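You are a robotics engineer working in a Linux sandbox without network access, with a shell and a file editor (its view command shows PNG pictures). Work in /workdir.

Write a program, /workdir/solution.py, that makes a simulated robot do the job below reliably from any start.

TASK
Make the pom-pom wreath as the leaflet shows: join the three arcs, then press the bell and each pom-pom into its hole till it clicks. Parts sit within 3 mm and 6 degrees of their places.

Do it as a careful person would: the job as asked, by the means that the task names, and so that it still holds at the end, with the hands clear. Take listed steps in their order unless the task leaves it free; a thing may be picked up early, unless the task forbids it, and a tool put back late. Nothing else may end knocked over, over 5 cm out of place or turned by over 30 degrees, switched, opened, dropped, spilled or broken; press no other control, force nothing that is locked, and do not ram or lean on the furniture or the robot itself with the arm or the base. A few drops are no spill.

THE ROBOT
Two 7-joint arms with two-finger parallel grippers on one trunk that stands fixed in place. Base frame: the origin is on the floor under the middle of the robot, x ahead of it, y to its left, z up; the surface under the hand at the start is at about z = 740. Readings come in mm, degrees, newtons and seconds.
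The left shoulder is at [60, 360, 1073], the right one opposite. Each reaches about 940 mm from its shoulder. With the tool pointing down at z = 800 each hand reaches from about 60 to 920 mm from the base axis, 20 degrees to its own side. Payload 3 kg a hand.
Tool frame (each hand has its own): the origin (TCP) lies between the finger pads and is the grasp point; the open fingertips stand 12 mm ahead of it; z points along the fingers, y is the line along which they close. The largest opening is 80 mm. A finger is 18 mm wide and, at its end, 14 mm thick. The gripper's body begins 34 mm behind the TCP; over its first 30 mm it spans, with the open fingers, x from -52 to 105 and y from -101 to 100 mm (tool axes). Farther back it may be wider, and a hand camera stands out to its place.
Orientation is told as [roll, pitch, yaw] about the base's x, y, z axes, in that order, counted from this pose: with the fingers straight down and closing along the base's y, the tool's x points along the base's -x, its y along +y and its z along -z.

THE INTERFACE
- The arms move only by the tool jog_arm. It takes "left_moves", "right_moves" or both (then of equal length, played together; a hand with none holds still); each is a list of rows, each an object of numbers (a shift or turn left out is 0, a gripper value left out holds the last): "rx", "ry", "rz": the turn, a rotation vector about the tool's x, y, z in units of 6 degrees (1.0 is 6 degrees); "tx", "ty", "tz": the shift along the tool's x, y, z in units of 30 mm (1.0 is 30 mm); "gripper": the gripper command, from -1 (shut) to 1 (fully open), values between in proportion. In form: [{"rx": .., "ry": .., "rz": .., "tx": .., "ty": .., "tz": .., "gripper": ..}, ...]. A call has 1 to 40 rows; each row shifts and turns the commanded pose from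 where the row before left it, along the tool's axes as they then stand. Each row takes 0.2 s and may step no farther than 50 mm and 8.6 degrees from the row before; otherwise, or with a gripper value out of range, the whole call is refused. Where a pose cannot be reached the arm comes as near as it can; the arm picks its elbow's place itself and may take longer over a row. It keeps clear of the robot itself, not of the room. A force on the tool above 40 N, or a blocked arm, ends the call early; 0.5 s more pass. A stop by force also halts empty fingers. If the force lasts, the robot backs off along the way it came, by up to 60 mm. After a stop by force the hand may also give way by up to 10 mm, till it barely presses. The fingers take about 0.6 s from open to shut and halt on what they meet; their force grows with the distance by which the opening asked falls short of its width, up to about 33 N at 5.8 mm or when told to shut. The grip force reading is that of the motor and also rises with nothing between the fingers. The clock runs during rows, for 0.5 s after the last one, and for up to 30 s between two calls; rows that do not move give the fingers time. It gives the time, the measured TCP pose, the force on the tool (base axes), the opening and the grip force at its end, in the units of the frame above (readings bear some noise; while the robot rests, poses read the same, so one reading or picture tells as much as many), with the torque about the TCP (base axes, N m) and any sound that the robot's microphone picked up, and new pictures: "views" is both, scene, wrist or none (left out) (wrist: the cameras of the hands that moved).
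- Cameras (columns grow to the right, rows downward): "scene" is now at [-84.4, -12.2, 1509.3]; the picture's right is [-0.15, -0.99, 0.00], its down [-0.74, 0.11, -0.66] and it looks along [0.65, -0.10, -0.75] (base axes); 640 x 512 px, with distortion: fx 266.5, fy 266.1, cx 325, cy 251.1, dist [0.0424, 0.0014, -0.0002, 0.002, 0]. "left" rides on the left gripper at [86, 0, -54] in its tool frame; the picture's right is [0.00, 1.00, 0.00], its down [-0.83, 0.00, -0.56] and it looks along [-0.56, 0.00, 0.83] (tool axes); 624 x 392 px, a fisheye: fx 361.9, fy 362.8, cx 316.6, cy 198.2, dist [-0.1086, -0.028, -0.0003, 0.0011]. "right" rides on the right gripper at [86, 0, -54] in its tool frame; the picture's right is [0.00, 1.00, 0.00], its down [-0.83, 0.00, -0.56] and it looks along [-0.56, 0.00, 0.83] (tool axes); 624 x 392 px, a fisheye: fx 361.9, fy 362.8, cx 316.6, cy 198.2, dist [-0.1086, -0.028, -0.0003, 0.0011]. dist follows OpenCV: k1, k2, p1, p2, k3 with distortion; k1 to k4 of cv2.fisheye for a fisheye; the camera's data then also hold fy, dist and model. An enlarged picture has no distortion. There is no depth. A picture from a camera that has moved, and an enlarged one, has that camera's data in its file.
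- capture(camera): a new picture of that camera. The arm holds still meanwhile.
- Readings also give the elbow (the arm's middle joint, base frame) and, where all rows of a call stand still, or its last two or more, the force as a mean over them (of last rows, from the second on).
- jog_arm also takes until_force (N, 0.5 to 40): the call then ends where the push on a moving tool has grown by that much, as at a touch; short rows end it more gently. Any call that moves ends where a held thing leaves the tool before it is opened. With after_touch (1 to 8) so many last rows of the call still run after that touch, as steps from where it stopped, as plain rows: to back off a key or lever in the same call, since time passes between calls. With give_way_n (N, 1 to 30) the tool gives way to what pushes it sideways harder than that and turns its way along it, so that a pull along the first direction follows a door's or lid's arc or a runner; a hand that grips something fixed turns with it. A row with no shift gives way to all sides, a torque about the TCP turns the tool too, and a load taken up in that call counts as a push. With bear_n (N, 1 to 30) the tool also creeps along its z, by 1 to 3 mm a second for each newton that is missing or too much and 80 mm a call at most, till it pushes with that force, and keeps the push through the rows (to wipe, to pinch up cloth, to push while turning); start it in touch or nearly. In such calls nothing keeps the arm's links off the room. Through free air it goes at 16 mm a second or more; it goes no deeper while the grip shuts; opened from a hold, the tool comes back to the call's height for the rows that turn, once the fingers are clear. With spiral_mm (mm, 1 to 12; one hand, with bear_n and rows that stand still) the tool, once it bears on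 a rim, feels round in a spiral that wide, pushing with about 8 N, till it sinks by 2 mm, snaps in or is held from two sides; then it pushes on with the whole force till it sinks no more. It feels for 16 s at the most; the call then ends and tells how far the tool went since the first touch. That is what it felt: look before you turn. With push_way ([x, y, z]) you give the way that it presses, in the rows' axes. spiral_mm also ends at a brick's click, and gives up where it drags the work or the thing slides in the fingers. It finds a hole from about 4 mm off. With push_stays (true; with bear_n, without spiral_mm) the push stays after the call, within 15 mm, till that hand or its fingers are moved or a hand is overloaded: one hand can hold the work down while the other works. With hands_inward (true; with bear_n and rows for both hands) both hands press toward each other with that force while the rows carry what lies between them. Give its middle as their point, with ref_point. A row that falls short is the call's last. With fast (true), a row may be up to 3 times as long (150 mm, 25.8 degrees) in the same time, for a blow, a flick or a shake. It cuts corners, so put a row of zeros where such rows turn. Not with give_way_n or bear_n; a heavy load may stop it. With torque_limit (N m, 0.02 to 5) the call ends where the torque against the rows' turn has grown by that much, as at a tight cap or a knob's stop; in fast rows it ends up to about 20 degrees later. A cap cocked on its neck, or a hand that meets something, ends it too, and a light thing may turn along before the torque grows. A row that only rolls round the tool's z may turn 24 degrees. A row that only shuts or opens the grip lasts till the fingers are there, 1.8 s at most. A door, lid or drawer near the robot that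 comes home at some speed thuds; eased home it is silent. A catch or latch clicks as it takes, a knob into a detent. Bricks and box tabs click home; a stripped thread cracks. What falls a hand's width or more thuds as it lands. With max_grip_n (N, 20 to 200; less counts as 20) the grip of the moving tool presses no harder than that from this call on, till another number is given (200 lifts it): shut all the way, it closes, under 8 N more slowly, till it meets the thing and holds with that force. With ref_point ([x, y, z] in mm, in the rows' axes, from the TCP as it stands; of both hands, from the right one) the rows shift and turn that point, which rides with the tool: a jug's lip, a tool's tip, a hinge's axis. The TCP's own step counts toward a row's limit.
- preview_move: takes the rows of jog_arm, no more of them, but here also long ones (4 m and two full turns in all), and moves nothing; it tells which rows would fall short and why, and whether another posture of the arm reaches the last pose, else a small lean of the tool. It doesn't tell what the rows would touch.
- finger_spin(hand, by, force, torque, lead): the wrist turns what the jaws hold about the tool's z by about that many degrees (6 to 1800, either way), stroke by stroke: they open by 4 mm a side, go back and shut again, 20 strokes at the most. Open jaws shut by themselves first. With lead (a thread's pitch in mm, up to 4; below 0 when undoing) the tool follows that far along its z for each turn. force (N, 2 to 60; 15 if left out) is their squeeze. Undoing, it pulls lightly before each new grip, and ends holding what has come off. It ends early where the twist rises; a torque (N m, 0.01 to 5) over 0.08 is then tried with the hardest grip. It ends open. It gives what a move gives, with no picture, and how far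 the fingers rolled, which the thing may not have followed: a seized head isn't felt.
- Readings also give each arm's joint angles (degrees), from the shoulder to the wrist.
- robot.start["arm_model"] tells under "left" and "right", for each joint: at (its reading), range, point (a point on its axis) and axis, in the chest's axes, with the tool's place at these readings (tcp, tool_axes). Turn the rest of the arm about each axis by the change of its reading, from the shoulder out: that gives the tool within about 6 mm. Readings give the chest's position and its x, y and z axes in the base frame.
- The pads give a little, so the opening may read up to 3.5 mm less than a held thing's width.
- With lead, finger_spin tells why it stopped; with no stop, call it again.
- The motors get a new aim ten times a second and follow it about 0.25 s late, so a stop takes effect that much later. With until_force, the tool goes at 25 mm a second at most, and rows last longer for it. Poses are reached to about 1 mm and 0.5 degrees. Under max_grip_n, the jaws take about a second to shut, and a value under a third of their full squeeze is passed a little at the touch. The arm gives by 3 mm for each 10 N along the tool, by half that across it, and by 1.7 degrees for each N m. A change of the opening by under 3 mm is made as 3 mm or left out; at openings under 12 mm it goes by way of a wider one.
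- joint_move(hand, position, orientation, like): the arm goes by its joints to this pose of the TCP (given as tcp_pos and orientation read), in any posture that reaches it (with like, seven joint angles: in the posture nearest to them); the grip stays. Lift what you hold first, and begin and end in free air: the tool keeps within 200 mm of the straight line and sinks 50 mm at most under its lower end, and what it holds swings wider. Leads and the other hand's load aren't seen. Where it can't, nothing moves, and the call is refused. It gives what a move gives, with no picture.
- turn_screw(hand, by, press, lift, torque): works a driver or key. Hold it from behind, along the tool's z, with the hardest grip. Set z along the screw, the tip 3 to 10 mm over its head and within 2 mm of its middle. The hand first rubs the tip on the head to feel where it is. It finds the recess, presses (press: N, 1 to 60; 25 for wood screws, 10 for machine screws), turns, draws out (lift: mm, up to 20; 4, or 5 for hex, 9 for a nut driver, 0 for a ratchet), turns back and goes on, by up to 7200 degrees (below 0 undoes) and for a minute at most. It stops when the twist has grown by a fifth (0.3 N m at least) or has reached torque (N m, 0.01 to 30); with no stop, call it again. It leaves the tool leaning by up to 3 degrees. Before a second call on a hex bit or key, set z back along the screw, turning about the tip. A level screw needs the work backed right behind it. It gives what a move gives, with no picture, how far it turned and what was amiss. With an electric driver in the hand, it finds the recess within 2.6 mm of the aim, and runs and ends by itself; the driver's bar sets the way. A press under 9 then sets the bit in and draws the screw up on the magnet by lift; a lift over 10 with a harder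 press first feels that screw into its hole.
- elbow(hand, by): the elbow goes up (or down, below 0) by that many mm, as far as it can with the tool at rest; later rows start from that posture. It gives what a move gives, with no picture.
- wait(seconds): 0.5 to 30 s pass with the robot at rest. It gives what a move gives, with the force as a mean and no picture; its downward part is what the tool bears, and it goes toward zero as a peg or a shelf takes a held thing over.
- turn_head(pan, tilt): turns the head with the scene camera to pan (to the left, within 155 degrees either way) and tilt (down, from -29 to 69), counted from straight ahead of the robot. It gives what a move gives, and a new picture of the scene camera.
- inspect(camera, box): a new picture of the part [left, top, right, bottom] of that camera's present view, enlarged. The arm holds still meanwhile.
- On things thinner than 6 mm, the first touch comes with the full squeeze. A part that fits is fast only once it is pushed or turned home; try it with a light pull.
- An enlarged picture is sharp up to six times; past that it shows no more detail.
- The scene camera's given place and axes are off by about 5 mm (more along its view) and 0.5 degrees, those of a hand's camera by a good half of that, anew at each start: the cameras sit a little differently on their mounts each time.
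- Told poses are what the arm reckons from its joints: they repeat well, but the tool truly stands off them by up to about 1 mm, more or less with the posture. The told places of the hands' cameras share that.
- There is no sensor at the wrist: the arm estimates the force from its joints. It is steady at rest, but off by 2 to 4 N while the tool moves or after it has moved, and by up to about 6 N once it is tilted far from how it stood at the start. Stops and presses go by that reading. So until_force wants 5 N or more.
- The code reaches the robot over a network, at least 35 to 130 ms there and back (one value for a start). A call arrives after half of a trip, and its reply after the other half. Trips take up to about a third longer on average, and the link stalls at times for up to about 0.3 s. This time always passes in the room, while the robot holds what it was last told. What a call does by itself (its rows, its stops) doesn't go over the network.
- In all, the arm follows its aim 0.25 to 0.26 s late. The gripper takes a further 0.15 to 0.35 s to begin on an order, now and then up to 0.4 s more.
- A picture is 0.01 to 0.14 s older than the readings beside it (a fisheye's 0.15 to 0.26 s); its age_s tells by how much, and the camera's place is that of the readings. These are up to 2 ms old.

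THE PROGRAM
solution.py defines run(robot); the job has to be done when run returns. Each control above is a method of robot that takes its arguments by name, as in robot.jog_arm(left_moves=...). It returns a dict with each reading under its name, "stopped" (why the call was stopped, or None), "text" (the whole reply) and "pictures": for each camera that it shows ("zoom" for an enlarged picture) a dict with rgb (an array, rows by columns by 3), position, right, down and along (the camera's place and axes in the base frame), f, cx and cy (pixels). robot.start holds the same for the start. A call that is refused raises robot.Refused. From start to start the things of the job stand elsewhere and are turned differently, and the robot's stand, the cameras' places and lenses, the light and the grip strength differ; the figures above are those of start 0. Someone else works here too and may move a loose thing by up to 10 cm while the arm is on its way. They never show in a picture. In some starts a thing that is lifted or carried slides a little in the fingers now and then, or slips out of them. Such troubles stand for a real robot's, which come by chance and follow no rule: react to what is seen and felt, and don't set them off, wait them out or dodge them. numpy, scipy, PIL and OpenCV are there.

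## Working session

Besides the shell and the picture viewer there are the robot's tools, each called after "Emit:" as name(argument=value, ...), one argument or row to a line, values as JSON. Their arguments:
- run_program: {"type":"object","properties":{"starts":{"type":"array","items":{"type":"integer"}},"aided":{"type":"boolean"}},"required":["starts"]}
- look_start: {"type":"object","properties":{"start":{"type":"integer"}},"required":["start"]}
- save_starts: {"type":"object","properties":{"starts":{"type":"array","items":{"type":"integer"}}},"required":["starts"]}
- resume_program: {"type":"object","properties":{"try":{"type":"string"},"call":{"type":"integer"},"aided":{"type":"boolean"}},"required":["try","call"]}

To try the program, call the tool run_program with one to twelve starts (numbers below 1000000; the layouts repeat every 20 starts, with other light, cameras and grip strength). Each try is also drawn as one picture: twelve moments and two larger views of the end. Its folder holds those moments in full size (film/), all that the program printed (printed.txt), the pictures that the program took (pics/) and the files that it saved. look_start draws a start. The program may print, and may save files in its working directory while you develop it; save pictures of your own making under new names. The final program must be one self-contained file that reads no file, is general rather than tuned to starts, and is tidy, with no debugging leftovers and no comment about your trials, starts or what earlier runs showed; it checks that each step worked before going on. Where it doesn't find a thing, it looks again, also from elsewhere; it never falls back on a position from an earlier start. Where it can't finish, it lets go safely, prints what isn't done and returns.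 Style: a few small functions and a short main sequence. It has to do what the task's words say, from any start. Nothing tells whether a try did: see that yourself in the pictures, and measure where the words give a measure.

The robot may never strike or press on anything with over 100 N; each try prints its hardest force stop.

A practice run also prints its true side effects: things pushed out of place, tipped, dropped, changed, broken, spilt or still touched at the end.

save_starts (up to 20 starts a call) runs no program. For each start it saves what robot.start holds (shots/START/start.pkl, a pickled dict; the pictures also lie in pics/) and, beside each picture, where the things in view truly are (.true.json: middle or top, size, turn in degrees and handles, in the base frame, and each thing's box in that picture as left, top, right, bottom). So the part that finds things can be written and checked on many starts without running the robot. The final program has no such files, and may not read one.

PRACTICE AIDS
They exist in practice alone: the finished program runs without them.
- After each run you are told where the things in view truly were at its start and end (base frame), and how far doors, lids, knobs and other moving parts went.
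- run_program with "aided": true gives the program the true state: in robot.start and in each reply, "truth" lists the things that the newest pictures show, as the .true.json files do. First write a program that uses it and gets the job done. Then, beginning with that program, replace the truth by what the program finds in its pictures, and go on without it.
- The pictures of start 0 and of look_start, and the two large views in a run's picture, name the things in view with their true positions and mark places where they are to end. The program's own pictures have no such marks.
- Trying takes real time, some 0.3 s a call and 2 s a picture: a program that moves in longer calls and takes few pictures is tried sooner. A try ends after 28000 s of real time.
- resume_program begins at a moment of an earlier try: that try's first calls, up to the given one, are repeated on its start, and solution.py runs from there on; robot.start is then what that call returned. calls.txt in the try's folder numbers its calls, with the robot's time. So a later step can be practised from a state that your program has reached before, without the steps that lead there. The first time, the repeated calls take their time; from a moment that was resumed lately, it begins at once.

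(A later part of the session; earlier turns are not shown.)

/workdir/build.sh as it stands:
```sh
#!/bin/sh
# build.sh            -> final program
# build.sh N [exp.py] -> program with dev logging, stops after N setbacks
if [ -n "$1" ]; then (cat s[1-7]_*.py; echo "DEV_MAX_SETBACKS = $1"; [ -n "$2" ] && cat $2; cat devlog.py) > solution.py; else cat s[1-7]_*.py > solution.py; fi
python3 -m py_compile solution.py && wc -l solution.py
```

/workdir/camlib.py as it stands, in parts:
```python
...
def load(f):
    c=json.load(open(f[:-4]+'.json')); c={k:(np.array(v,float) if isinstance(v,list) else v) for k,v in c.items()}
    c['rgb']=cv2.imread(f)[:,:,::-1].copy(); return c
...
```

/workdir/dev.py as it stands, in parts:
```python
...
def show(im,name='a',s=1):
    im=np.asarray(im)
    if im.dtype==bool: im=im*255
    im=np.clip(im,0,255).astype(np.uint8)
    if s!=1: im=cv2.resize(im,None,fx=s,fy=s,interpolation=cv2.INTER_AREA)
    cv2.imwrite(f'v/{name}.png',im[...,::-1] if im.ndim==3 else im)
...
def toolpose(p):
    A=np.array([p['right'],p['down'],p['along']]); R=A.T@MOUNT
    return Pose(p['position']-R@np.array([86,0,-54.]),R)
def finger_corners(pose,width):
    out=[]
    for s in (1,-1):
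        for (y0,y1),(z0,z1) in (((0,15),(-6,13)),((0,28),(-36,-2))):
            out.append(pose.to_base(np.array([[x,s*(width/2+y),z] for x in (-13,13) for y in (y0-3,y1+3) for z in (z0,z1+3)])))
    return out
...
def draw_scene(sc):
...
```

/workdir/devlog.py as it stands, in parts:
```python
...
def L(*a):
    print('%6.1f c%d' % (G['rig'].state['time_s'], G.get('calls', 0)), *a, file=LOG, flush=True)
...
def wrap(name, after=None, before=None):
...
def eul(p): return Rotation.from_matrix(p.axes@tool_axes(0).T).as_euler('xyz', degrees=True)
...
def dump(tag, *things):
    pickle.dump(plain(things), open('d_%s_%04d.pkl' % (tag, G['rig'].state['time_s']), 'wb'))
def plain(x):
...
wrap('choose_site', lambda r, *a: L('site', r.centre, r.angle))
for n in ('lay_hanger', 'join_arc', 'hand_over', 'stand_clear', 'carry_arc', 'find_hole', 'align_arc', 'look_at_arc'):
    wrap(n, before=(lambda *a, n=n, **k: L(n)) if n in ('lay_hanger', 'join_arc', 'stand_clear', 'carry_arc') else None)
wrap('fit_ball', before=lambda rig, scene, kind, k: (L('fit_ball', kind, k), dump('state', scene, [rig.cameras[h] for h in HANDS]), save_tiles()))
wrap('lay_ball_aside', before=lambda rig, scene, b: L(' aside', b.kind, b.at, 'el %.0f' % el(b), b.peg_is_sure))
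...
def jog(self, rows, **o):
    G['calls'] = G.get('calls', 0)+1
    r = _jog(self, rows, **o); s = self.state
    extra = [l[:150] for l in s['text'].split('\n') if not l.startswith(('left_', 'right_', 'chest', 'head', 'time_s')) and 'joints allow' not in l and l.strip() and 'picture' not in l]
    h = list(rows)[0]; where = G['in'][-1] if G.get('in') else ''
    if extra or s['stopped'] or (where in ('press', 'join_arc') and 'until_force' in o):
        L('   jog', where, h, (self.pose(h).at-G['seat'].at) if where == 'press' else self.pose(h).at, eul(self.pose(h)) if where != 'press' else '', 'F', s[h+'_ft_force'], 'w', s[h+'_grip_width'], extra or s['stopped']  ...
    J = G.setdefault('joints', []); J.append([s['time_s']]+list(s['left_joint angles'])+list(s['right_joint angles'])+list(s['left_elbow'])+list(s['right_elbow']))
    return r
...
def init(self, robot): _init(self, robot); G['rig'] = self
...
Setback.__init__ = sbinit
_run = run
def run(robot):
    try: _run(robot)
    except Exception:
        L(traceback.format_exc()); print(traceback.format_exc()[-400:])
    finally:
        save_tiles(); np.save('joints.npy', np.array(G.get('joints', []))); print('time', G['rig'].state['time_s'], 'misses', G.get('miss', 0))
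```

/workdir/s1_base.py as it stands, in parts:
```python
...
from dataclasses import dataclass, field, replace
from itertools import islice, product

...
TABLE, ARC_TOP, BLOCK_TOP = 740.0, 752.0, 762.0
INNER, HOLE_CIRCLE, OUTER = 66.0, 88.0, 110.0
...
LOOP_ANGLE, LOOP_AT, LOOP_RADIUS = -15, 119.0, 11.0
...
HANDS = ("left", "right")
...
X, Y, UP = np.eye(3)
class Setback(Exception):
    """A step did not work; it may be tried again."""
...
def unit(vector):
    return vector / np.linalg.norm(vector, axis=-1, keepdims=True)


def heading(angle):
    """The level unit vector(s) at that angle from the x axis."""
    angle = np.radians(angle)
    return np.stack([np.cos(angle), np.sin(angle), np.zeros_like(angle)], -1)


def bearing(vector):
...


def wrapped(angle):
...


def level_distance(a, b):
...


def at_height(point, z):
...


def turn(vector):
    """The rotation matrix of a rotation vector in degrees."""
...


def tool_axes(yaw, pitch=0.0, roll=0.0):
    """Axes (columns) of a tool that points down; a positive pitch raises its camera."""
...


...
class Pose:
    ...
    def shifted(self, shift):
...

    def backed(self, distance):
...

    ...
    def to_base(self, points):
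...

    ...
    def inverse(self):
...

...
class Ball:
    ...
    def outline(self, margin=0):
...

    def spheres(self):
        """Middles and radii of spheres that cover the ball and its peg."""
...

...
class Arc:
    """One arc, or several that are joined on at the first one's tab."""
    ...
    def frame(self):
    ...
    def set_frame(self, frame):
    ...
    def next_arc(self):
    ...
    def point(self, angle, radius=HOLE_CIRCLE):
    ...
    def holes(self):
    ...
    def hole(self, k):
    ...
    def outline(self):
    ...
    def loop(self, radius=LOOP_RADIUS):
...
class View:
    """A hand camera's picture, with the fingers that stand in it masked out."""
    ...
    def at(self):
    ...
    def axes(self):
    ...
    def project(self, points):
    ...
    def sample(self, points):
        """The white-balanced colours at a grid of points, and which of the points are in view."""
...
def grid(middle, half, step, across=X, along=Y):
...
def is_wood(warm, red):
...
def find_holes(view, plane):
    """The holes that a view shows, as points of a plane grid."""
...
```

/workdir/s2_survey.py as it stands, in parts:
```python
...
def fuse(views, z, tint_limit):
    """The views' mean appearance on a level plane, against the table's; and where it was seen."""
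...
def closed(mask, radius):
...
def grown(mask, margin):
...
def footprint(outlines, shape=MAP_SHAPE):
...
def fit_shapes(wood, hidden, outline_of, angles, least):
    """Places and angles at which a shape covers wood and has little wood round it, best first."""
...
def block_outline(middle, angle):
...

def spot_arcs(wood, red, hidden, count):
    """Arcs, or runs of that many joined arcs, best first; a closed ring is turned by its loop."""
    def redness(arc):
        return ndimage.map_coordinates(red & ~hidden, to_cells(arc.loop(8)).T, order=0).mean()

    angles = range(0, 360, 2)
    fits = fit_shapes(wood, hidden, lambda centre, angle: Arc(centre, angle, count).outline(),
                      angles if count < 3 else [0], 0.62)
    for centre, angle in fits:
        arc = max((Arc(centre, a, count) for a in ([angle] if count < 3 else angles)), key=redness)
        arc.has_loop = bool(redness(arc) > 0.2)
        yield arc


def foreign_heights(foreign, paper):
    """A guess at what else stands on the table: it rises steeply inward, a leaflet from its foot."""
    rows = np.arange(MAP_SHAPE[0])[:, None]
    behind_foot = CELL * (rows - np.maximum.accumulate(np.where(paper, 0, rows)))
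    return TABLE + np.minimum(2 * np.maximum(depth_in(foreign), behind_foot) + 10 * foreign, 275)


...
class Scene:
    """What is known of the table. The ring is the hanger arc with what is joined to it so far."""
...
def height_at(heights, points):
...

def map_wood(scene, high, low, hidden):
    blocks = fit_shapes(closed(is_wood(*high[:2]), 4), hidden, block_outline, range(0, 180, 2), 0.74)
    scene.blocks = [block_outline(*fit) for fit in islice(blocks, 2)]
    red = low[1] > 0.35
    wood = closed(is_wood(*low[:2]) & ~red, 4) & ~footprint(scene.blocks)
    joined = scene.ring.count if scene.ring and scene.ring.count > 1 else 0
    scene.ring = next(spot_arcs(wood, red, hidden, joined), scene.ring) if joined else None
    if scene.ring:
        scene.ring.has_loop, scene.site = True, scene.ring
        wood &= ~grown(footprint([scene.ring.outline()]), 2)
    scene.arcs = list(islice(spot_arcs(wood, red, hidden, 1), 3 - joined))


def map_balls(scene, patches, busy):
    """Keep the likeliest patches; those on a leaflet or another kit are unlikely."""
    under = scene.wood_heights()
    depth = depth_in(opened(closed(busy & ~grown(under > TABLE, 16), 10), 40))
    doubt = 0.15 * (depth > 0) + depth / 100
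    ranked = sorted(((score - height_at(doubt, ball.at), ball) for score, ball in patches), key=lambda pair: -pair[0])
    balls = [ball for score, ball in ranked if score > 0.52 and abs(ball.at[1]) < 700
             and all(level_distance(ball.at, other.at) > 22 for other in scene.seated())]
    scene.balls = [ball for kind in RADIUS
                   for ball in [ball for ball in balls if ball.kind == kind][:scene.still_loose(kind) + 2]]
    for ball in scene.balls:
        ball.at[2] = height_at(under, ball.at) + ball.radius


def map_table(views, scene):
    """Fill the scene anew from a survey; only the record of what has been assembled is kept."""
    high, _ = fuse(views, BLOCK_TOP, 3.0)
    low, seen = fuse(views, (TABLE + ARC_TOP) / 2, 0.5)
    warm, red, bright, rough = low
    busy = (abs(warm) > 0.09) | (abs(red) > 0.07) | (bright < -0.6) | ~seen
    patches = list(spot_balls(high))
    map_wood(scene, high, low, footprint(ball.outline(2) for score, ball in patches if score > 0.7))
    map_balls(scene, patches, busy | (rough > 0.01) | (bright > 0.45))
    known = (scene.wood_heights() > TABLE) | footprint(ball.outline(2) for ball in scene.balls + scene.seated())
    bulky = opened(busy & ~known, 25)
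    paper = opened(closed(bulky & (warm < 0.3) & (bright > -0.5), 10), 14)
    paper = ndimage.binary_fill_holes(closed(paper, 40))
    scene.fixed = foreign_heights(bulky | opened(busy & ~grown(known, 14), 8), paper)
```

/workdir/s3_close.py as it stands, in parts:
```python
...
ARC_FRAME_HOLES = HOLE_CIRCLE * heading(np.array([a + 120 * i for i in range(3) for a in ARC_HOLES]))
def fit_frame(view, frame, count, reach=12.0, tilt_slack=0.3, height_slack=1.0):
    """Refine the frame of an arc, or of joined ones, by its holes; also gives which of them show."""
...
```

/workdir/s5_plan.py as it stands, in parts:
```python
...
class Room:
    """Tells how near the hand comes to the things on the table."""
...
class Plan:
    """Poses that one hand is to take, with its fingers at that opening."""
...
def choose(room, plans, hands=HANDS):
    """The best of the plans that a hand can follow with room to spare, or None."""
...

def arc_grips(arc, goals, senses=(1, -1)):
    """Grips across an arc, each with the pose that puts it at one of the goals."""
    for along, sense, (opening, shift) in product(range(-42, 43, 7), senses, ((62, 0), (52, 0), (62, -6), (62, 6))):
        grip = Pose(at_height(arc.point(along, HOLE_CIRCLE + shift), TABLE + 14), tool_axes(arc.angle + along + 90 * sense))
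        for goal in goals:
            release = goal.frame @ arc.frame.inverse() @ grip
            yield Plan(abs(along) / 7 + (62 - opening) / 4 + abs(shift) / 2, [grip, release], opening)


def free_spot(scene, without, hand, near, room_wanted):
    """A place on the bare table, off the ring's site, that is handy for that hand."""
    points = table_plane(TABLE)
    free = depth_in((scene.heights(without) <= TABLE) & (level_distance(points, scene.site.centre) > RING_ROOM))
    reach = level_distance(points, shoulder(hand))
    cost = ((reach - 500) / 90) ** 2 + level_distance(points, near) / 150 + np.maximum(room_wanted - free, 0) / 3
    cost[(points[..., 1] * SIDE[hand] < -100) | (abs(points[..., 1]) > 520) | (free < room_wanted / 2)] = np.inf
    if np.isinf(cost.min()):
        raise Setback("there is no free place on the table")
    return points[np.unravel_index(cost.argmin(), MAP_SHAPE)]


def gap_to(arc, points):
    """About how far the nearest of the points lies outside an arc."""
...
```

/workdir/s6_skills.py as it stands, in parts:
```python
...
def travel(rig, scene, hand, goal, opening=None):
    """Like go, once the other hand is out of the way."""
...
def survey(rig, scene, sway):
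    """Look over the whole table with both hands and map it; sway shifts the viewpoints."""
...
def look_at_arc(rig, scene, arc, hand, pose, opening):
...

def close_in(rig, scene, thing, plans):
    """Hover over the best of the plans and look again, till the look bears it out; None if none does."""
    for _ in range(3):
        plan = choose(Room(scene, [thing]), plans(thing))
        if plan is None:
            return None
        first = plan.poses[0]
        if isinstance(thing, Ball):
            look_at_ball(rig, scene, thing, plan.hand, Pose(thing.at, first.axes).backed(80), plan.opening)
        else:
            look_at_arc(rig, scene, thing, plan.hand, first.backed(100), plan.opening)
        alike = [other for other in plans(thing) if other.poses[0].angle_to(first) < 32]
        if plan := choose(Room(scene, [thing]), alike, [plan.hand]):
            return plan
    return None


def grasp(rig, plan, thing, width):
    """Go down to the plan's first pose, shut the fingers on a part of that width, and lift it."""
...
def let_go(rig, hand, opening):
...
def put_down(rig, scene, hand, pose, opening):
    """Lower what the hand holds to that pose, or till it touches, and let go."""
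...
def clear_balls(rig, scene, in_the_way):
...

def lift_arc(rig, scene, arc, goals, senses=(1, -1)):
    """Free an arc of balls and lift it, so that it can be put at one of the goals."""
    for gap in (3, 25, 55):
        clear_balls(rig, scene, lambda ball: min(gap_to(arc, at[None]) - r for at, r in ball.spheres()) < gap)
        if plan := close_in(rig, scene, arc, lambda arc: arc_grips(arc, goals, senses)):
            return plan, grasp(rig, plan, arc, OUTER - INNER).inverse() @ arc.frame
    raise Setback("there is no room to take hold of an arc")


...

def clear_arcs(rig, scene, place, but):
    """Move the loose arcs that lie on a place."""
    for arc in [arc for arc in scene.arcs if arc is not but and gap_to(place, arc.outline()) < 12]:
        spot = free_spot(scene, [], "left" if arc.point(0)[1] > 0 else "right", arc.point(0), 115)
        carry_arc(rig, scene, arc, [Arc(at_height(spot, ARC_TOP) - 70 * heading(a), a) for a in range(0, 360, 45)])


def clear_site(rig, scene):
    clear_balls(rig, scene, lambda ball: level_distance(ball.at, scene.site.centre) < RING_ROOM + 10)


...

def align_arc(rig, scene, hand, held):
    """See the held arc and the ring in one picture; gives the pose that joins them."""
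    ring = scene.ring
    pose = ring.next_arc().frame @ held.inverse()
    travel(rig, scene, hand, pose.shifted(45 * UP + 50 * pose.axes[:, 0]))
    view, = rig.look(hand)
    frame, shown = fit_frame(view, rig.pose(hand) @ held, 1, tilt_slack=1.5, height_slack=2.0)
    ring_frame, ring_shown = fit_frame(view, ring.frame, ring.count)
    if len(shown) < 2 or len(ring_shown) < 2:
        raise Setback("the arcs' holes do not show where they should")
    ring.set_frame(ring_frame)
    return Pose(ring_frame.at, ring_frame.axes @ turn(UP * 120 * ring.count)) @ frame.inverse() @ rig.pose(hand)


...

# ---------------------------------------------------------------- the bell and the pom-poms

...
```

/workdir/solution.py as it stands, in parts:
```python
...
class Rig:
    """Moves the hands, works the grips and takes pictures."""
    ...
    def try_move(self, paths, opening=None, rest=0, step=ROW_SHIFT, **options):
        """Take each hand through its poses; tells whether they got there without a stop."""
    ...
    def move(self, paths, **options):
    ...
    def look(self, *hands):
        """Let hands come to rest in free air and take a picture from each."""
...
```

```bash
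cd /workdir && for s in 25 27 26; do grep -v "^ *File\|^    [a-z~^]\|Traceback" runs/018_start$s/log.txt | cut -c1-230; done; ls runs/018_start25
```

```text
   0.0 c0 stand_clear
  28.0 c13 survey [([562.0, -216.0], 278, 1, False), ([592.0, -134.0], 16, 1, True), ([558.0, -56.0], 94, 1, False)] b707,-424? r550,-546 r548,258 g733,-478 g476,68 g756,26 w661,253 w453,-358 w633,-566 w739,-317 w557,-78 w755,80?
  28.0 c13 lay_hanger
  28.0 c13 site [ 410. -100.  752.] 150
  28.0 c13  aside white [557.6 -78.6 760.9] el -30 True
  51.2 c15   observe white True [558.8 -77.7 761.1] moved [1.2 1.  0.2] peg 153 el -32 turned 2 False 382
  58.0 c19   grasped left [558.9 -77.7 761.8] [ -0.1   0.1 -30. ] err [ 0.1 -0.  -0.3] w 38.9 cost -10
  63.1 c21    jog lay_ball_aside left [412.4 124.3 761.4] [  0.    0.2 -90. ] F [-1.2, -0.2, -0.5] w 38.9 ["stopped in row 6 (left hand): the force on the tool changed by as much as was asked; the commanded pose now lies on the ro
  65.5 c23 carry_arc
  75.2 c26   fit look_at_arc 1 [0 1 2 3] moved [-0.5  1.4  0. ] [-0.   0.   0.1]
  81.7 c30   grasped right [ 676.  -108.2  753.9] [ -0.1   0.1 -73.8] err [-0.1  0.1 -0.1] w 44.3 cost -8
  92.9 c36   fit look_at_arc 1 [0 1 2 3] moved [-0.9  1.6  0. ] [ 0.  -0.  -0.6]
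  92.9 c36 join_arc
  96.7 c38   fit look_at_arc 1 [0 1 2] moved [-1.   1.2  0.2] [ 0.  -0.  -0.8]
 103.6 c42   grasped right [ 603.9 -292.3  754.4] [-0.2  0.1 28. ] err [ 0.2 -0.3  0.4] w 43.2 cost -7
 107.0 c44   fit align_arc 1 [0 1 2 3] moved [-0.   0.4  0.1] [ 0.1 -0.1 -0.4]
 107.0 c44   fit align_arc 1 [1 2 3] moved [0.6 0.5 0.3] [ 0.  -0.1  0.1]
 111.6 c46    jog join_arc right [ 441.1 -181.6  754.2] [-0.4 -0.3 20.2] F [0.9, -2.9, 0.3] w 43.2 ["stopped in row 10 (right hand): the force on the tool changed by as much as was asked; the commanded pose now lies on the row's l
 116.0 c50   fit join_arc 2 [0 1 2 3 4 5 6 7] moved [0.6 0.  0.9] [-0.   0.4 -0.1]
 116.0 c50 join_arc
 121.8 c52   fit look_at_arc 1 [0 1 2 3] moved [-0.2 -1.1 -0.2] [ 0.  -0.  -0.9]
 128.4 c56   grasped right [551.5  30.7 754.1] [   0.2    0.1 -177.1] err [-0.4 -0.   0.1] w 44.3 cost -10
 132.3 c58   fit align_arc 1 [1 2 3] moved [0.1 1.3 0.6] [-0.1 -0.1 -0.1]
 132.3 c58   fit align_arc 2 [0 1 5 6 7] moved [-1.   0.1 -0.3] [ 0.3  0.  -0.5]
 136.3 c60    jog join_arc right [486.4 -56.8 759.3] [  0.   -0.5 118.7] F [1.1, -1.2, 2.1] w 44.3 ["stopped in row 8 (right hand): the force on the tool changed by as much as was asked; the commanded pose now lies on the row's li
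 136.3 c60 SETBACK the arc caught on the joint ['join_arc']
         ~~~~^^^^^^^
             ~^^^^^^^^^
          ~~~~~~~^^^^^^^^^^^^^^^^^^^^^^^^^^^^^^^
                                         ^^^^^^^^^^^^^^^^^^^^^^^^^^^^^^^^^^^^^^^^^^^^^^
SystemError: too many setbacks: the arc caught on the joint

   0.0 c0 stand_clear
  24.4 c13 survey [([578.0, 122.0], 164, 1, False), ([582.0, 42.0], 272, 1, False), ([618.0, 126.0], 16, 1, True)] b746,-243 r492,-285 r584,508 g562,-284 g450,466 g615,187 w638,332 w437,-194 w609,-84 w744,-87 w700,253 w736,165
  24.4 c13 lay_hanger
  24.4 c13 site [410.  20. 752.] 150
  24.4 c13 carry_arc
  24.4 c13  aside green [615.1 187.7 759.2] el 25 True
  49.0 c15   observe green True [615.2 187.5 759.2] moved [ 0.2 -0.3  0. ] peg 41 el 23 turned 2 True 45
  55.4 c19   grasped left [615.  188.1 760.5] [ 0.2  0.  30.1] err [-0.2  0.6  0.3] w 38.4 cost -6
  65.0 c23  aside white [736.1 165.6 761.1] el -34 True
  70.8 c25   observe white True [736.1 166.5 761.8] moved [-0.   0.9  0.7] peg 60 el -34 turned 0 True 30
  77.0 c29   grasped left [736.4 166.5 768.2] [-0.  -0.1 15.3] err [ 0.3  0.  -0.6] w 38.9 cost 6
  83.2 c31    jog lay_ball_aside left [496.  280.1 766.8] [  0.1 -20.1 -89.7] F [2.0, -1.6, 1.9] w 38.9 ["stopped in row 6 (left hand): the force on the tool changed by as much as was asked; the commanded pose now lies on the row'
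  89.0 c35   fit look_at_arc 1 [0 1 2 3] moved [-1.1 -2.3 -0.6] [-0.   0.   0.1]
  95.4 c39   grasped left [690.2  88.3 754.5] [   0.     0.  -116.1] err [-0.4  0.5  0.5] w 44.1 cost 5
 106.5 c45   fit look_at_arc 1 [1 2 3] moved [ 1.1 -5.1 -0.6] [-0.   0.  -1.2]
 106.5 c45 join_arc
 106.5 c45  aside white [609.1 -84.4 760.8] el 29 True
 114.3 c48   observe white True [608.3 -83.8 761.8] moved [-0.8  0.6  1. ] peg 120 el 29 turned 0 True 173
 120.8 c52   grasped right [609.  -84.4 762.7] [  0.1   0.2 104.9] err [ 0.7 -0.6 -0.1] w 38.2 cost -4
 132.9 c58   fit look_at_arc 1 [0 1 2 3] moved [-0.4  0.5 -0.6] [ 0.   0.1 -1. ]
 139.4 c62   grasped right [585.1 -45.4 753.9] [-0.2 -0.3  1.1] err [ 0.7  0.1 -0.1] w 44.1 cost -9
 142.8 c64   fit align_arc 1 [1 2 3] moved [ 1.  -0.1 -0.3] [ 0.1  0.1 -1.2]
 142.8 c64   fit align_arc 1 [2 3] moved [ 4.6  8.7 -5.3] [ 1.6 -1.1 -2.2]
 145.8 c66    jog join_arc right [407.1 -65.6 760.6] [ 1.2 -1.1 -1.7] F [-0.4, 0.6, 1.4] w 44.1 ["stopped in row 4 (right hand): the force on the tool changed by as much as was asked; the commanded pose now lies on the row's line,
 145.8 c66 SETBACK the arc caught on the joint ['join_arc']
         ~~~~^^^^^^^
             ~^^^^^^^^^
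          ~~~~~~~^^^^^^^^^^^^^^^^^^^^^^^^^^^^^^^
                                         ^^^^^^^^^^^^^^^^^^^^^^^^^^^^^^^^^^^^^^^^^^^^^^
SystemError: too many setbacks: the arc caught on the joint

   0.0 c0 stand_clear
  25.5 c13 survey [([582.0, -158.0], 272, 1, False), ([614.0, -2.0], 286, 1, True)] b656,-290? r739,-277 r528,319 g464,-235 g675,43 g461,-104 w446,271 w475,-360 w743,122 w764,235 w740,-461 w663,-482 w793,-670?
  25.5 c13 lay_hanger
  25.5 c13 SETBACK not all three arcs are in sight ['lay_hanger']
         ~~~~^^^^^^^
             ~^^^^^^^^^
          ~~~~~~~^^^^^^^^^^^^^^^^^^^^^^^^^^^^^^^^^^^
                                         ^^^^^^^^^^^^^^^^^^^^^^^^^^^^^^^^^^^^^^^^^^^^^^
SystemError: too many setbacks: not all three arcs are in sight

calls.txt
d_fit_0075.pkl
d_fit_0092.pkl
d_fit_0096.pkl
d_fit_0107.pkl
d_fit_0116.pkl
d_fit_0121.pkl
d_fit_0132.pkl
d_obs_0051.pkl
d_scene_0028.pkl
film
film.png
joints.npy
log.txt
pics
printed.txt
solution.py
tiles.png
```

```bash
cd /workdir && cat >> dev.py <<'E'
def unplain(x):
    if isinstance(x,tuple) and x[0]=='View':
        v=View(x[1],unplain(x[2])); v.clear=x[3]; return v
    if isinstance(x,tuple):
        o=object.__new__(globals()[x[0]]); vars(o).update({k:unplain(v) for k,v in x[1].items()}); return o
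    if isinstance(x,list): return [unplain(v) for v in x]
    if isinstance(x,dict): return {k:unplain(v) for k,v in x.items()}
    return x
def undump(run,name): return unplain(pickle.load(open(glob.glob(f'runs/{run}*/d_{name}*.pkl')[0],'rb')))
def fit_pic(view,frame,count,**k):
    im=np.ascontiguousarray(view.picture['rgb']*np.where(view.clear,1,.7)[...,None]).astype(np.uint8); H=ARC_FRAME_HOLES[:4*count]
    f,shown=fit_frame(view,frame,count,**k)
    for p in view.project(frame.to_base(H)): cv2.circle(im,tuple(np.rint(p).astype(int).tolist()),2,(0,0,255),-1)
    for i,p in enumerate(view.project(f.to_base(H))): cv2.circle(im,tuple(np.rint(p).astype(int).tolist()),12,(0,255,0) if i in shown else (255,0,0),1)
    return im
np.set_printoptions(precision=2, suppress=True, linewidth=200)
E
python3 - <<'E'
from dev import *
ims=[fit_pic(*undump(r,n)) for r,n in (('018_start27','fit_0089'),('018_start27','fit_0106'),('018_start27','fit_0142'),('018_start25','fit_0132'))]
show(np.vstack([np.hstack(ims[:2]),np.hstack(ims[2:])]))
E
grep -h "stopped in row" runs/018_start25/log.txt | head -1; grep -n "stopped" runs/018_start25/calls.txt | head -3 | cut -c1-500
```

```text
  63.1 c21    jog lay_ball_aside left [412.4 124.3 761.4] [  0.    0.2 -90. ] F [-1.2, -0.2, -0.5] w 38.9 ["stopped in row 6 (left hand): the force on the tool changed by as much as was asked; the commanded pose now lies on the row's line, as far along as th"]
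```

View /workdir/v/a.png

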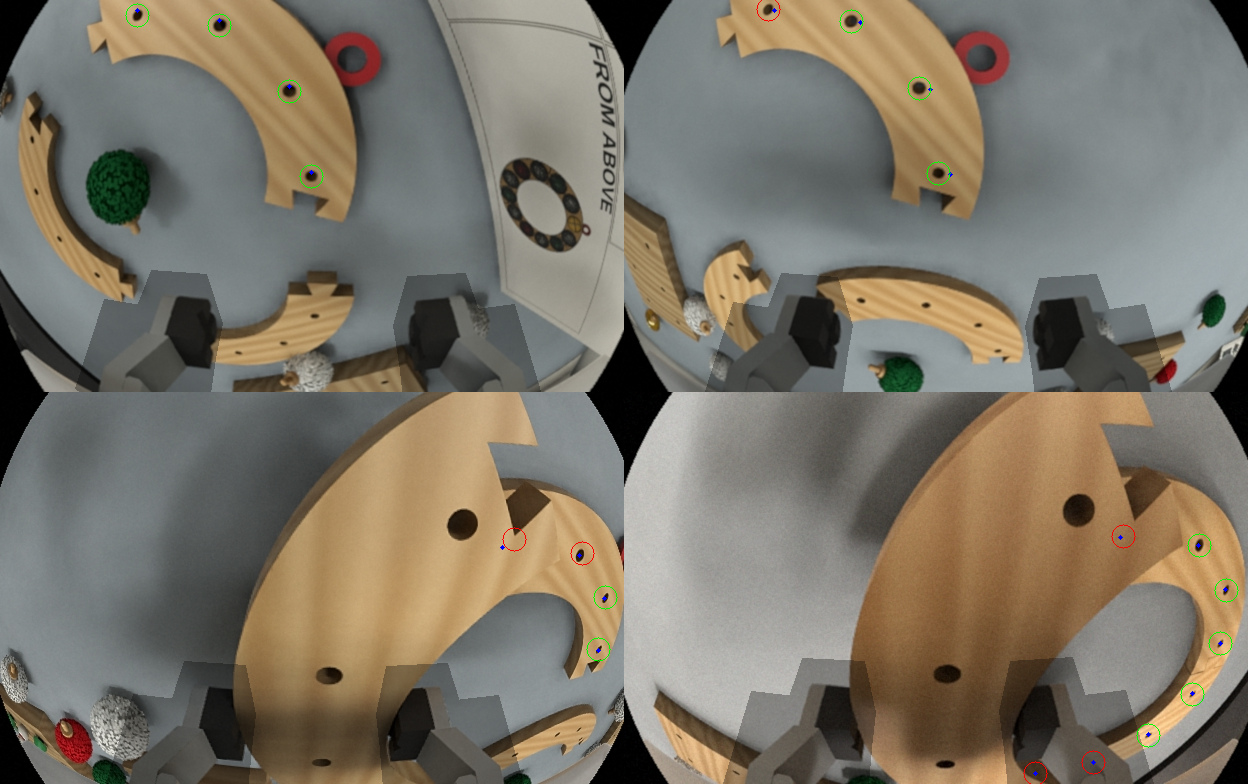

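```bash
cd /workdir && python3 - <<'E'
from dev import *
import dev
v,f,c=undump('018_start25','fit_0116')
def rot(f,a): return Pose(f.at,f.axes@turn(UP*a))
A,_=fit_frame(v,f,1); B,_=fit_frame(v,rot(f,120),1); W,_=fit_frame(v,f,2)
print('hanger',A.at,bearing(A.axes[:,0]),'second',B.at,bearing(B.axes[:,0])-120,'whole',W.at,bearing(W.axes[:,0]))
for name,F in (('hanger',A),('second',rot(B,-120)),('whole',W)): print(name,[F.to_base(88*heading(a)) for a in (-60,60,180)])
v2,f2,c2=undump('018_start25','fit_0132'); W2,_=fit_frame(v2,f2,2); print('align',[W2.to_base(88*heading(a)) for a in (-60,60,180)])
found=find_holes(v,grid(W.at,130,0.4)); H=W.to_base(ARC_FRAME_HOLES[:8]); 
show(np.hstack([fit_pic(v,f,2),cv2.resize(cv2.imread('runs/018_start25/film.png')[...,::-1],(624,392))]))
E
ls runs/018_start25/film
```

```text
hanger [410.13 -97.36 752.12] 149.49339241771813 second [410.97 -98.45 752.24] -211.26870507269567 whole [410.01 -98.57 752.75] 149.27898382976895
hanger [array([410.91,  -9.36, 752.1 ]), array([ 333.53, -140.68,  752.16]), array([ 485.95, -142.03,  752.1 ])]
second [array([412.92, -10.47, 752.33]), array([ 333.81, -140.76,  752.27]), array([ 486.19, -144.13,  752.13])]
whole [array([411.12, -10.57, 752.72]), array([ 333.26, -141.6 ,  753.23]), array([ 485.66, -143.52,  752.28])]
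align [array([411.35, -10.95, 752.33]), array([ 332.28, -141.26,  751.78]), array([ 484.67, -144.58,  751.64])]
00_0s.png
01_12s.png
02_19s.png
03_50s.png
04_63s.png
05_74s.png
06_80s.png
07_92s.png
08_104s.png
09_121s.png
10_128s.png
11_136s.png
```

```bash
cd /workdir && python3 - <<'E'
from dev import *
rows=[]
for r,n in (('018_start25','fit_0107'),('018_start27','fit_0142'),('018_start25','fit_0132'),('018_start25','fit_0116'),('018_start27','fit_0132'),('018_start27','fit_0089')):
    v,f,c=undump(r,n); row=[]
    if n in('fit_0107','fit_0142') or (n=='fit_0132' and '25' in r):
        # the held arc: recover its frame from the camera pose
        T=toolpose(v.picture); ang=bearing(-T.axes[:,0])-90; pl=grid(T.at-2*UP,100,0.4)
    else: pl=grid(f.to_base(ARC_FRAME_HOLES[:4*c].mean(0)),130,0.4)
    H=find_holes(v,pl); H=sorted(H,key=lambda p:np.linalg.norm(p-v.at))[:8]
    for p in H:
        rgb,_=v.sample(grid(p,6,0.1)); im=np.ascontiguousarray(np.clip(rgb,0,255).astype(np.uint8))
        for a in range(0,360,30): cv2.ellipse(im,(60,60),(30,30),0,a,a+6,(0,255,255),1)
        cv2.putText(im,'%.0f'%np.degrees(np.arccos(-unit(p-v.at)[2])),(2,12),0,.4,(0,0,255),1); row.append(im)
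    rows.append(np.hstack(row+[row[0]*0]*(8-len(row))))
show(np.vstack(rows))
E
```

```text
(no output)
```

View /workdir/v/a.png

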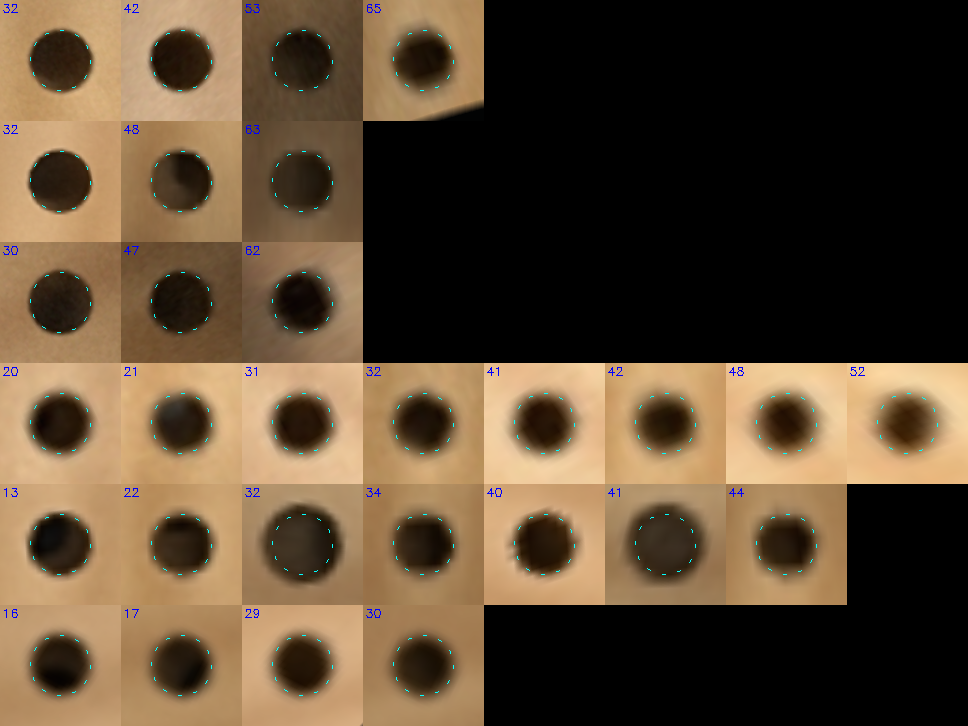

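```bash
cd /workdir && cat >> dev.py <<'E'
def survey_of(run,first=0):
    sc,cams=undump(run,'scene'); cams=dict(zip(HANDS,cams))
    V=[View(p,cams[p['cam']],finger_corners(toolpose(p),2)) for p in camlib.survey(run)[first:first+12]]
    return V,sc
def layers_pic(V):
    high,_=fuse(V,BLOCK_TOP,3.0); low,seen=fuse(V,746,0.5)
    a=np.dstack([128+200*low[0],128+200*low[1],128+100*low[2]]); b=np.dstack([255*is_wood(*low[:2]),255*is_wood(*high[:2]),255*(low[1]>0.35)])
    return np.vstack([a[::-1,::-1],b[::-1,::-1]])
E
python3 - <<'E'
from dev import *
V,sc=survey_of('018_start26'); print([vars(v.camera) for v in V[:2]])
im=layers_pic(V); show(np.hstack([im,np.vstack([draw_scene(sc),cv2.resize(V[5].picture['rgb'],(780,450))])]))
E
```

```text
[{'shift': array([-0.74,  0.5 , -1.21]), 'twist': array([-0.01,  0.19,  0.05]), 'grey': array([0.95, 1.  , 1.02])}, {'shift': array([-0.2 ,  0.68, -3.49]), 'twist': array([-0.11,  0.19, -0.08]), 'grey': array([1.02, 1.  , 0.96])}]
```

View /workdir/v/a.png

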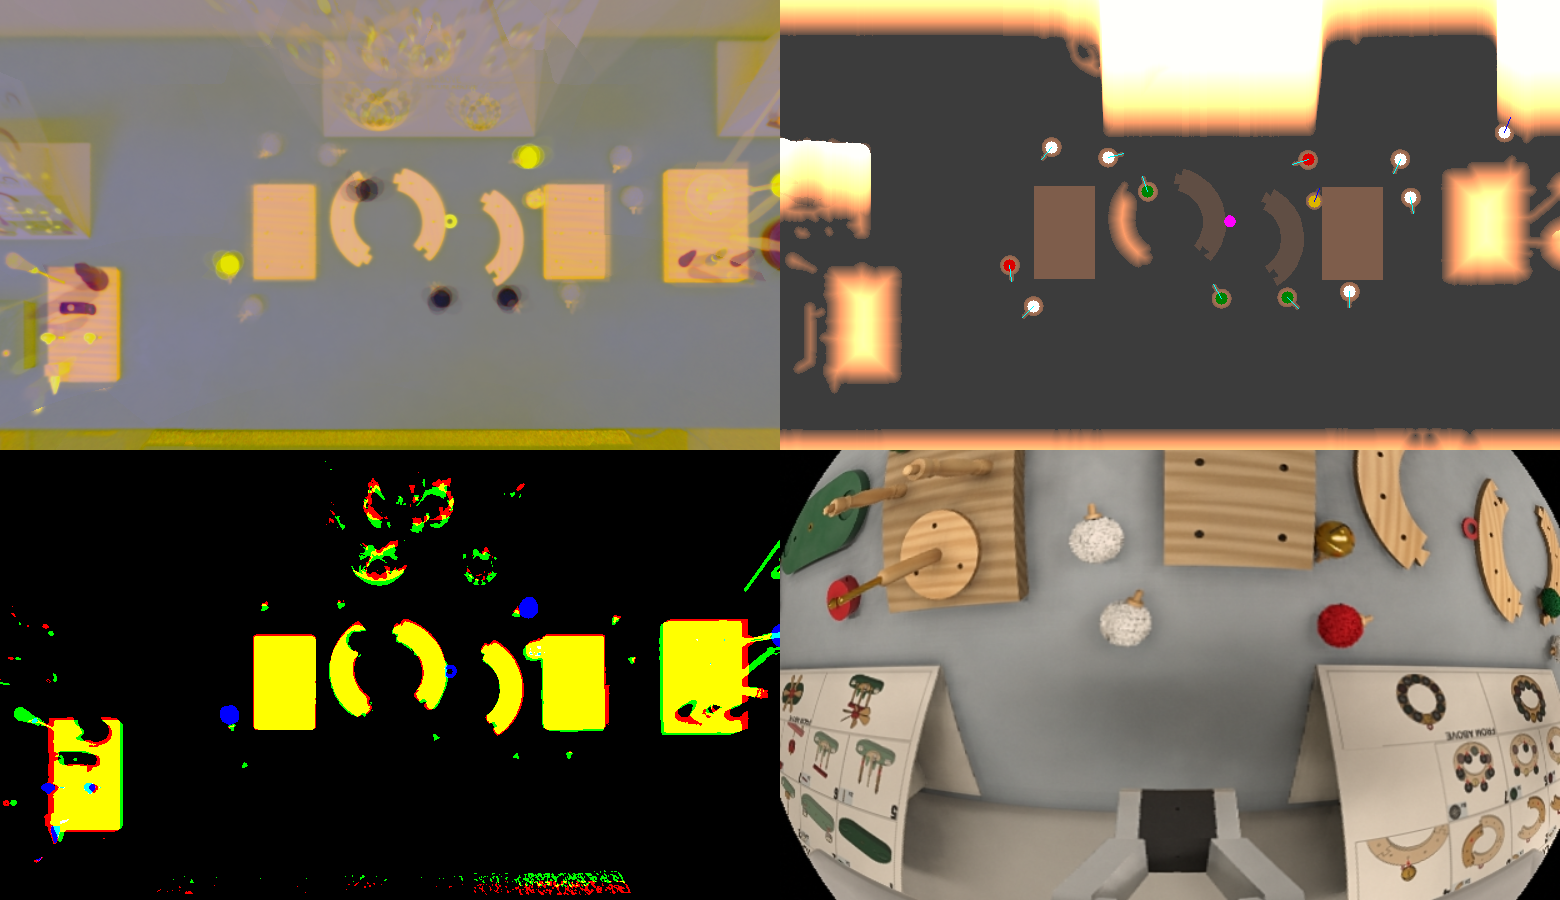

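```bash
cd /workdir && python3 - <<'E'
s=open('s2_survey.py').read()
a=s.index('def spot_arcs'); b=s.index('def foreign_heights')
s=s[:a]+'''def spot_arcs(wood, hidden, count):
    """Arcs, or runs of that many joined arcs, best first."""
    def arc_round(middle, angle):
        return Arc(middle - 35 * (3 - count) * heading(angle + 60 * (count - 1)), angle, count)

    angles = range(0, 360, 2) if count < 3 else [0]
    for fit in fit_shapes(wood, hidden, lambda *place: arc_round(*place).outline(), angles, 0.62):
        yield arc_round(*fit)


def spot_ring(scene, wood, red, hidden, balls):
    """Find the joined arcs again; the loop and the seated balls tell how they are turned."""
    def likeness(ring):
        seated = [min([20] + [level_distance(ball.at, ring.hole(k)) for ball in balls if ball.kind == kind])
                  for k, kind in scene.filled.items()]
        return (height_at(red, ring.loop(8)).mean() + 3 * height_at(wood | hidden, ring.holes()).mean()
                - sum(seated) / 40 - abs(wrapped(ring.angle - scene.ring.angle)) / 900)

    fit = next(spot_arcs(wood, hidden, scene.ring.count), scene.ring)
    turns = range(0, 360, 120 if fit.count < 3 else 1)
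    return max((replace(fit, angle=fit.angle + by, has_loop=True) for by in turns), key=likeness)


'''+s[b:]
a=s.index('def map_wood'); b=s.index('def map_balls')
s=s[:a]+'''def map_wood(scene, high, low, balls):
    hidden = footprint(ball.outline(2) for ball in balls)
    blocks = fit_shapes(closed(is_wood(*high[:2]), 4), hidden, block_outline, range(0, 180, 2), 0.74)
    scene.blocks = [block_outline(*fit) for fit in islice(blocks, 2)]
    red = low[1] > 0.35
    wood = closed(is_wood(*low[:2]) & ~red, 4) & ~footprint(scene.blocks)
    joined = scene.ring.count if scene.ring and scene.ring.count > 1 else 0
    scene.ring = scene.site = spot_ring(scene, wood, red & ~hidden, hidden, balls) if joined else None
    if joined:
        wood &= ~grown(footprint([scene.ring.outline()]), 2)
    scene.arcs = list(islice(spot_arcs(wood, hidden, 1), 3 - joined))
    for arc in scene.arcs:
        arc.has_loop = not joined and bool(height_at(red & ~hidden, arc.loop(8)).mean() > 0.2)


'''+s[b:]
s=s.replace("map_wood(scene, high, low, footprint(ball.outline(2) for score, ball in patches if score > 0.7))","map_wood(scene, high, low, [ball for score, ball in patches if score > 0.7])")
open('s2_survey.py','w').write(s)

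s=open('s5_plan.py').read()
a=s.index('def arc_grips'); b=s.index('def free_spot')
s=s[:a]+'''def arc_grips(arc, goals, senses=(1, -1)):
    """Grips across an arc, each with the pose that puts it at one of the goals."""
    places = [along for along in range(-42, 43, 7) if not arc.has_loop or abs(along - LOOP_ANGLE) > 14]
    for along, sense, goal in product(places, senses, goals):
        grip = Pose(at_height(arc.point(along), TABLE + 14), tool_axes(arc.angle + along + 90 * sense))
        release = goal.frame @ arc.frame.inverse() @ grip
        for cost, opening, shift in ((0, 62, 0), (2.5, 52, 0), (3, 62, -6), (3, 62, 6)):
            yield Plan(cost + abs(along) / 7, [grip.shifted(shift * grip.axes[:, 1]), release], opening)


'''+s[b:]
open('s5_plan.py','w').write(s)

s=open('s6_skills.py').read()
s=s.replace('''def close_in(rig, scene, thing, plans):''','''def close_in(rig, scene, thing, plans, hands=HANDS):''')
s=s.replace('''        plan = choose(Room(scene, [thing]), plans(thing))
        if plan is None:
            return None''','''        plan = choose(Room(scene, [thing]), plans(thing), hands)
        if plan is None:
            return None''')
a=s.index('def lift_arc'); b=s.index('def clear_arcs')
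s=s[:a]+'''def free_arc(rig, scene, arc, plans):
    """Clear the balls off an arc, and from beside it till the fingers have room; gives the best plan."""
    for gap in (3, 25, 55):
        clear_balls(rig, scene, lambda ball: min(gap_to(arc, at[None]) - r for at, r in ball.spheres()) < gap)
        if plan := choose(Room(scene, [arc]), plans(arc)):
            return plan
    return None


def lift_arc(rig, scene, arc, plans, hands=HANDS):
    """Gives the plan that was followed and the arc's frame in the tool's."""
    plan = close_in(rig, scene, arc, plans, hands)
    if plan is None:
        raise Setback("there is no room to take hold of an arc")
    held = grasp(rig, plan, arc, OUTER - INNER).inverse() @ arc.frame
    held.at[1] = np.copysign(HOLE_CIRCLE, held.at[1])
    return plan, held


def carry_arc(rig, scene, arc, goals):
    plans = partial(arc_grips, goals=goals)
    free_arc(rig, scene, arc, plans)
    plan, held = lift_arc(rig, scene, arc, plans)
    put_down(rig, scene, plan.hand, plan.poses[1].shifted(-0.5 * UP), 62)
    arc.set_frame(plan.poses[1] @ held)
    look_at_arc(rig, scene, arc, plan.hand, plan.poses[1].backed(100), 62)


def lay_arc_aside(rig, scene, arc):
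    spot = free_spot(scene, [], "left" if arc.point(0)[1] > 0 else "right", arc.point(0), 115)
    carry_arc(rig, scene, arc, [Arc(at_height(spot, ARC_TOP) - 70 * heading(a), a) for a in range(0, 360, 45)])


'''+s[b:]
a=s.index('def clear_arcs'); b=s.index('def clear_site')
s=s[:a]+'''def clear_arcs(rig, scene, place, but):
    """Move the loose arcs that lie on a place."""
    for arc in [arc for arc in scene.arcs if arc is not but and gap_to(place, arc.outline()) < 12]:
        lay_arc_aside(rig, scene, arc)


'''+s[b:]
a=s.index('def align_arc'); b=s.index('# ---------------------------------------------------------------- the bell')
s=s[:a]+'''def look_at_ring(rig, scene, hand, axes, count):
    """Look down on the ring, fitted as that many arcs; gives its frame and the holes that show."""
    middle = replace(scene.ring, count=count).holes().mean(0)
    travel(rig, scene, hand, Pose(middle + 25 * axes[:, 0], axes).backed(135), 62)
    return fit_frame(*rig.look(hand), scene.ring.frame, count)


def lower_arc(rig, hand, pose):
    """Lower an arc into its joints; where it catches on one, feel round till it drops in."""
    rig.move({hand: [pose.shifted(15 * UP)]}, step=4)
    for radius in (1.5, 3.0, None):
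        rig.try_move({hand: [pose.shifted(-2 * UP)]}, step=2, until_force=7)
        above = rig.pose(hand).at[2] - pose.at[2]
        if above < 2.5:
            return
        if radius:
            circle = [pose.shifted((above - 2) * UP + radius * heading(angle)) for angle in range(0, 361, 30)]
            rig.move({hand: circle + [pose.shifted((above - 2) * UP)]})
    raise Setback("the arc caught on the joint")


def join_arc(rig, scene):
    """Steps 2 and 3: an arc's socket is lowered over the ring's tab."""
    if not scene.arcs:
        raise Setback("no loose arc is in sight")
    ring, place = scene.ring, scene.ring.next_arc()
    arc = min(scene.arcs, key=lambda arc: gap_to(place, arc.outline()))
    clear_site(rig, scene)
    clear_arcs(rig, scene, place, arc)
    plans = partial(arc_grips, goals=[place], senses=(1,))
    plan = free_arc(rig, scene, arc, plans)
    if plan is None:
        return lay_arc_aside(rig, scene, arc)
    hand = plan.hand
    frame, shown = look_at_ring(rig, scene, hand, plan.poses[1].axes, ring.count)
    if len(shown) < 3 * ring.count:
        raise Setback("the ring is not where it was")
    ring.set_frame(frame)
    goal = Pose(frame.at, frame.axes @ turn(UP * 120 * ring.count))
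    _, held = lift_arc(rig, scene, arc, plans, [hand])
    travel(rig, scene, hand, (goal @ held.inverse()).shifted(25 * UP))
    frame, shown = fit_frame(*rig.look(hand), rig.pose(hand) @ held, 1, tilt_slack=0.5, height_slack=2.0)
    if len(shown) < 2:
        raise Setback("the arc has shifted in the fingers")
    pose = goal @ frame.inverse() @ rig.pose(hand)
    lower_arc(rig, hand, pose)
    let_go(rig, hand, 62)
    frame, shown = look_at_ring(rig, scene, hand, pose.axes, ring.count + 1)
    if np.bincount(shown // 4, minlength=ring.count + 1).min() < 3:
        raise Setback("the arc does not sit in the ring")
    scene.arcs.remove(arc)
    ring.set_frame(frame)
    ring.count += 1


'''+s[b:]
open('s6_skills.py','w').write(s)
s=open('s1_base.py').read()
s=s.replace('from itertools','from functools import partial\nfrom itertools')
open('s1_base.py','w').write(s)

s=open('devlog.py').read()
s=s.replace("'find_hole', 'align_arc', 'look_at_arc')","'find_hole', 'look_at_ring', 'look_at_arc')")
s=s.replace("wrap('fit_ball', before","""wrap('join_arc', before=lambda rig, scene: dump('state', scene, [rig.cameras[h] for h in HANDS]))
def b_lower(rig, hand, pose): G['seat'] = pose
wrap('lower_arc', before=b_lower)
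wrap('fit_ball', before""")
s=s.replace("(where in ('press', 'join_arc') and 'until_force' in o)","where == 'lower_arc' or (where == 'press' and 'until_force' in o)")
s=s.replace("(self.pose(h).at-G['seat'].at) if where == 'press' else self.pose(h).at, eul(self.pose(h)) if where != 'press' else ''","(self.pose(h).at-G['seat'].at) if where in ('press', 'lower_arc') else self.pose(h).at, Rotation.from_matrix(self.pose(h).axes@G['seat'].axes.T).as_rotvec(degrees=True) if where in ('press', 'lower_arc') else ''")
s=s.replace("extra = [l[:150] for l","extra = ['touch' if 'changed by as much' in l else l[:150] for l")
s=s.replace("'d_%s_%04d.pkl' % (tag, G['rig'].state['time_s'])","'d_%s_%04d_c%d.pkl' % (tag, G['rig'].state['time_s'], G.get('calls', 0))")
s=s.replace("L(traceback.format_exc()); print(traceback.format_exc()[-400:])","e = traceback.format_exc(); L(e.splitlines()[-1] if 'too many setb' in e else e); print(e.splitlines()[-1][:150])")
s=s.replace("_run = run\n","""def unplain(x):
    if isinstance(x, tuple):
        o = object.__new__(globals()[x[0]]); vars(o).update({k: unplain(v) for k, v in x[1].items()}); return o
    if isinstance(x, list): return [unplain(v) for v in x]
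    if isinstance(x, dict): return {k: unplain(v) for k, v in x.items()}
    return x
if 'RESUME' in globals():
    import base64, zlib
    _scene, _cams = unplain(pickle.loads(zlib.decompress(base64.b64decode(RESUME))))
    if _scene.ring: _scene.site = _scene.ring
    _Scene, _survey, _stand = Scene, survey, stand_clear
    def init2(self, robot): init(self, robot); self.cameras = dict(zip(HANDS, _cams)); G['calls'] = RESUME_CALL
    Rig.__init__ = init2
    def survey(rig, scene, sway):
        if scene.fixed is None:
            vars(scene).update(vars(_scene))
            if 'EXPERIMENT' in globals(): EXPERIMENT(rig, scene); raise SystemError('too many setbacks: experiment over')
        else: _survey(rig, scene, sway)
_run = run
""")
open('devlog.py','w').write(s)
E
cat > resume.py <<'E'
# resume.py RUN CALL MAXSETBACKS [exp.py]: builds solution.py that goes on from a dumped state
import sys,glob,zlib,base64,os
f=glob.glob(f'runs/{sys.argv[1]}*/d_state_*_c{sys.argv[2]}.pkl') or glob.glob(f'runs/{sys.argv[1]}*/d_scene_*_c{sys.argv[2]}.pkl')
t='RESUME = %r\nRESUME_CALL = %s\n'%(base64.b64encode(zlib.compress(open(f[0],'rb').read())),sys.argv[2])
if len(sys.argv)>4: t+=open(sys.argv[4]).read()
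open('/tmp/res.py','w').write(t); os.system(f'./build.sh {sys.argv[3]} /tmp/res.py')
E
python3 - <<'E'
from dev import *
V,sc=survey_of('018_start26'); sc=Scene(); t=time.time(); map_table(V,sc); print(time.time()-t,sc.arcs)
E
./build.sh 0
```

```text
10.586892366409302 [Arc(centre=array([614.71,  -0.71, 752.  ]), angle=np.float64(286.0), count=1, has_loop=True), Arc(centre=array([ 581.56, -158.04,  752.  ]), angle=np.float64(272.0), count=1, has_loop=False), Arc(centre=array([620.,   6., 752.]), angle=np.float64(90.0), count=1, has_loop=False)]
1572 solution.py
```

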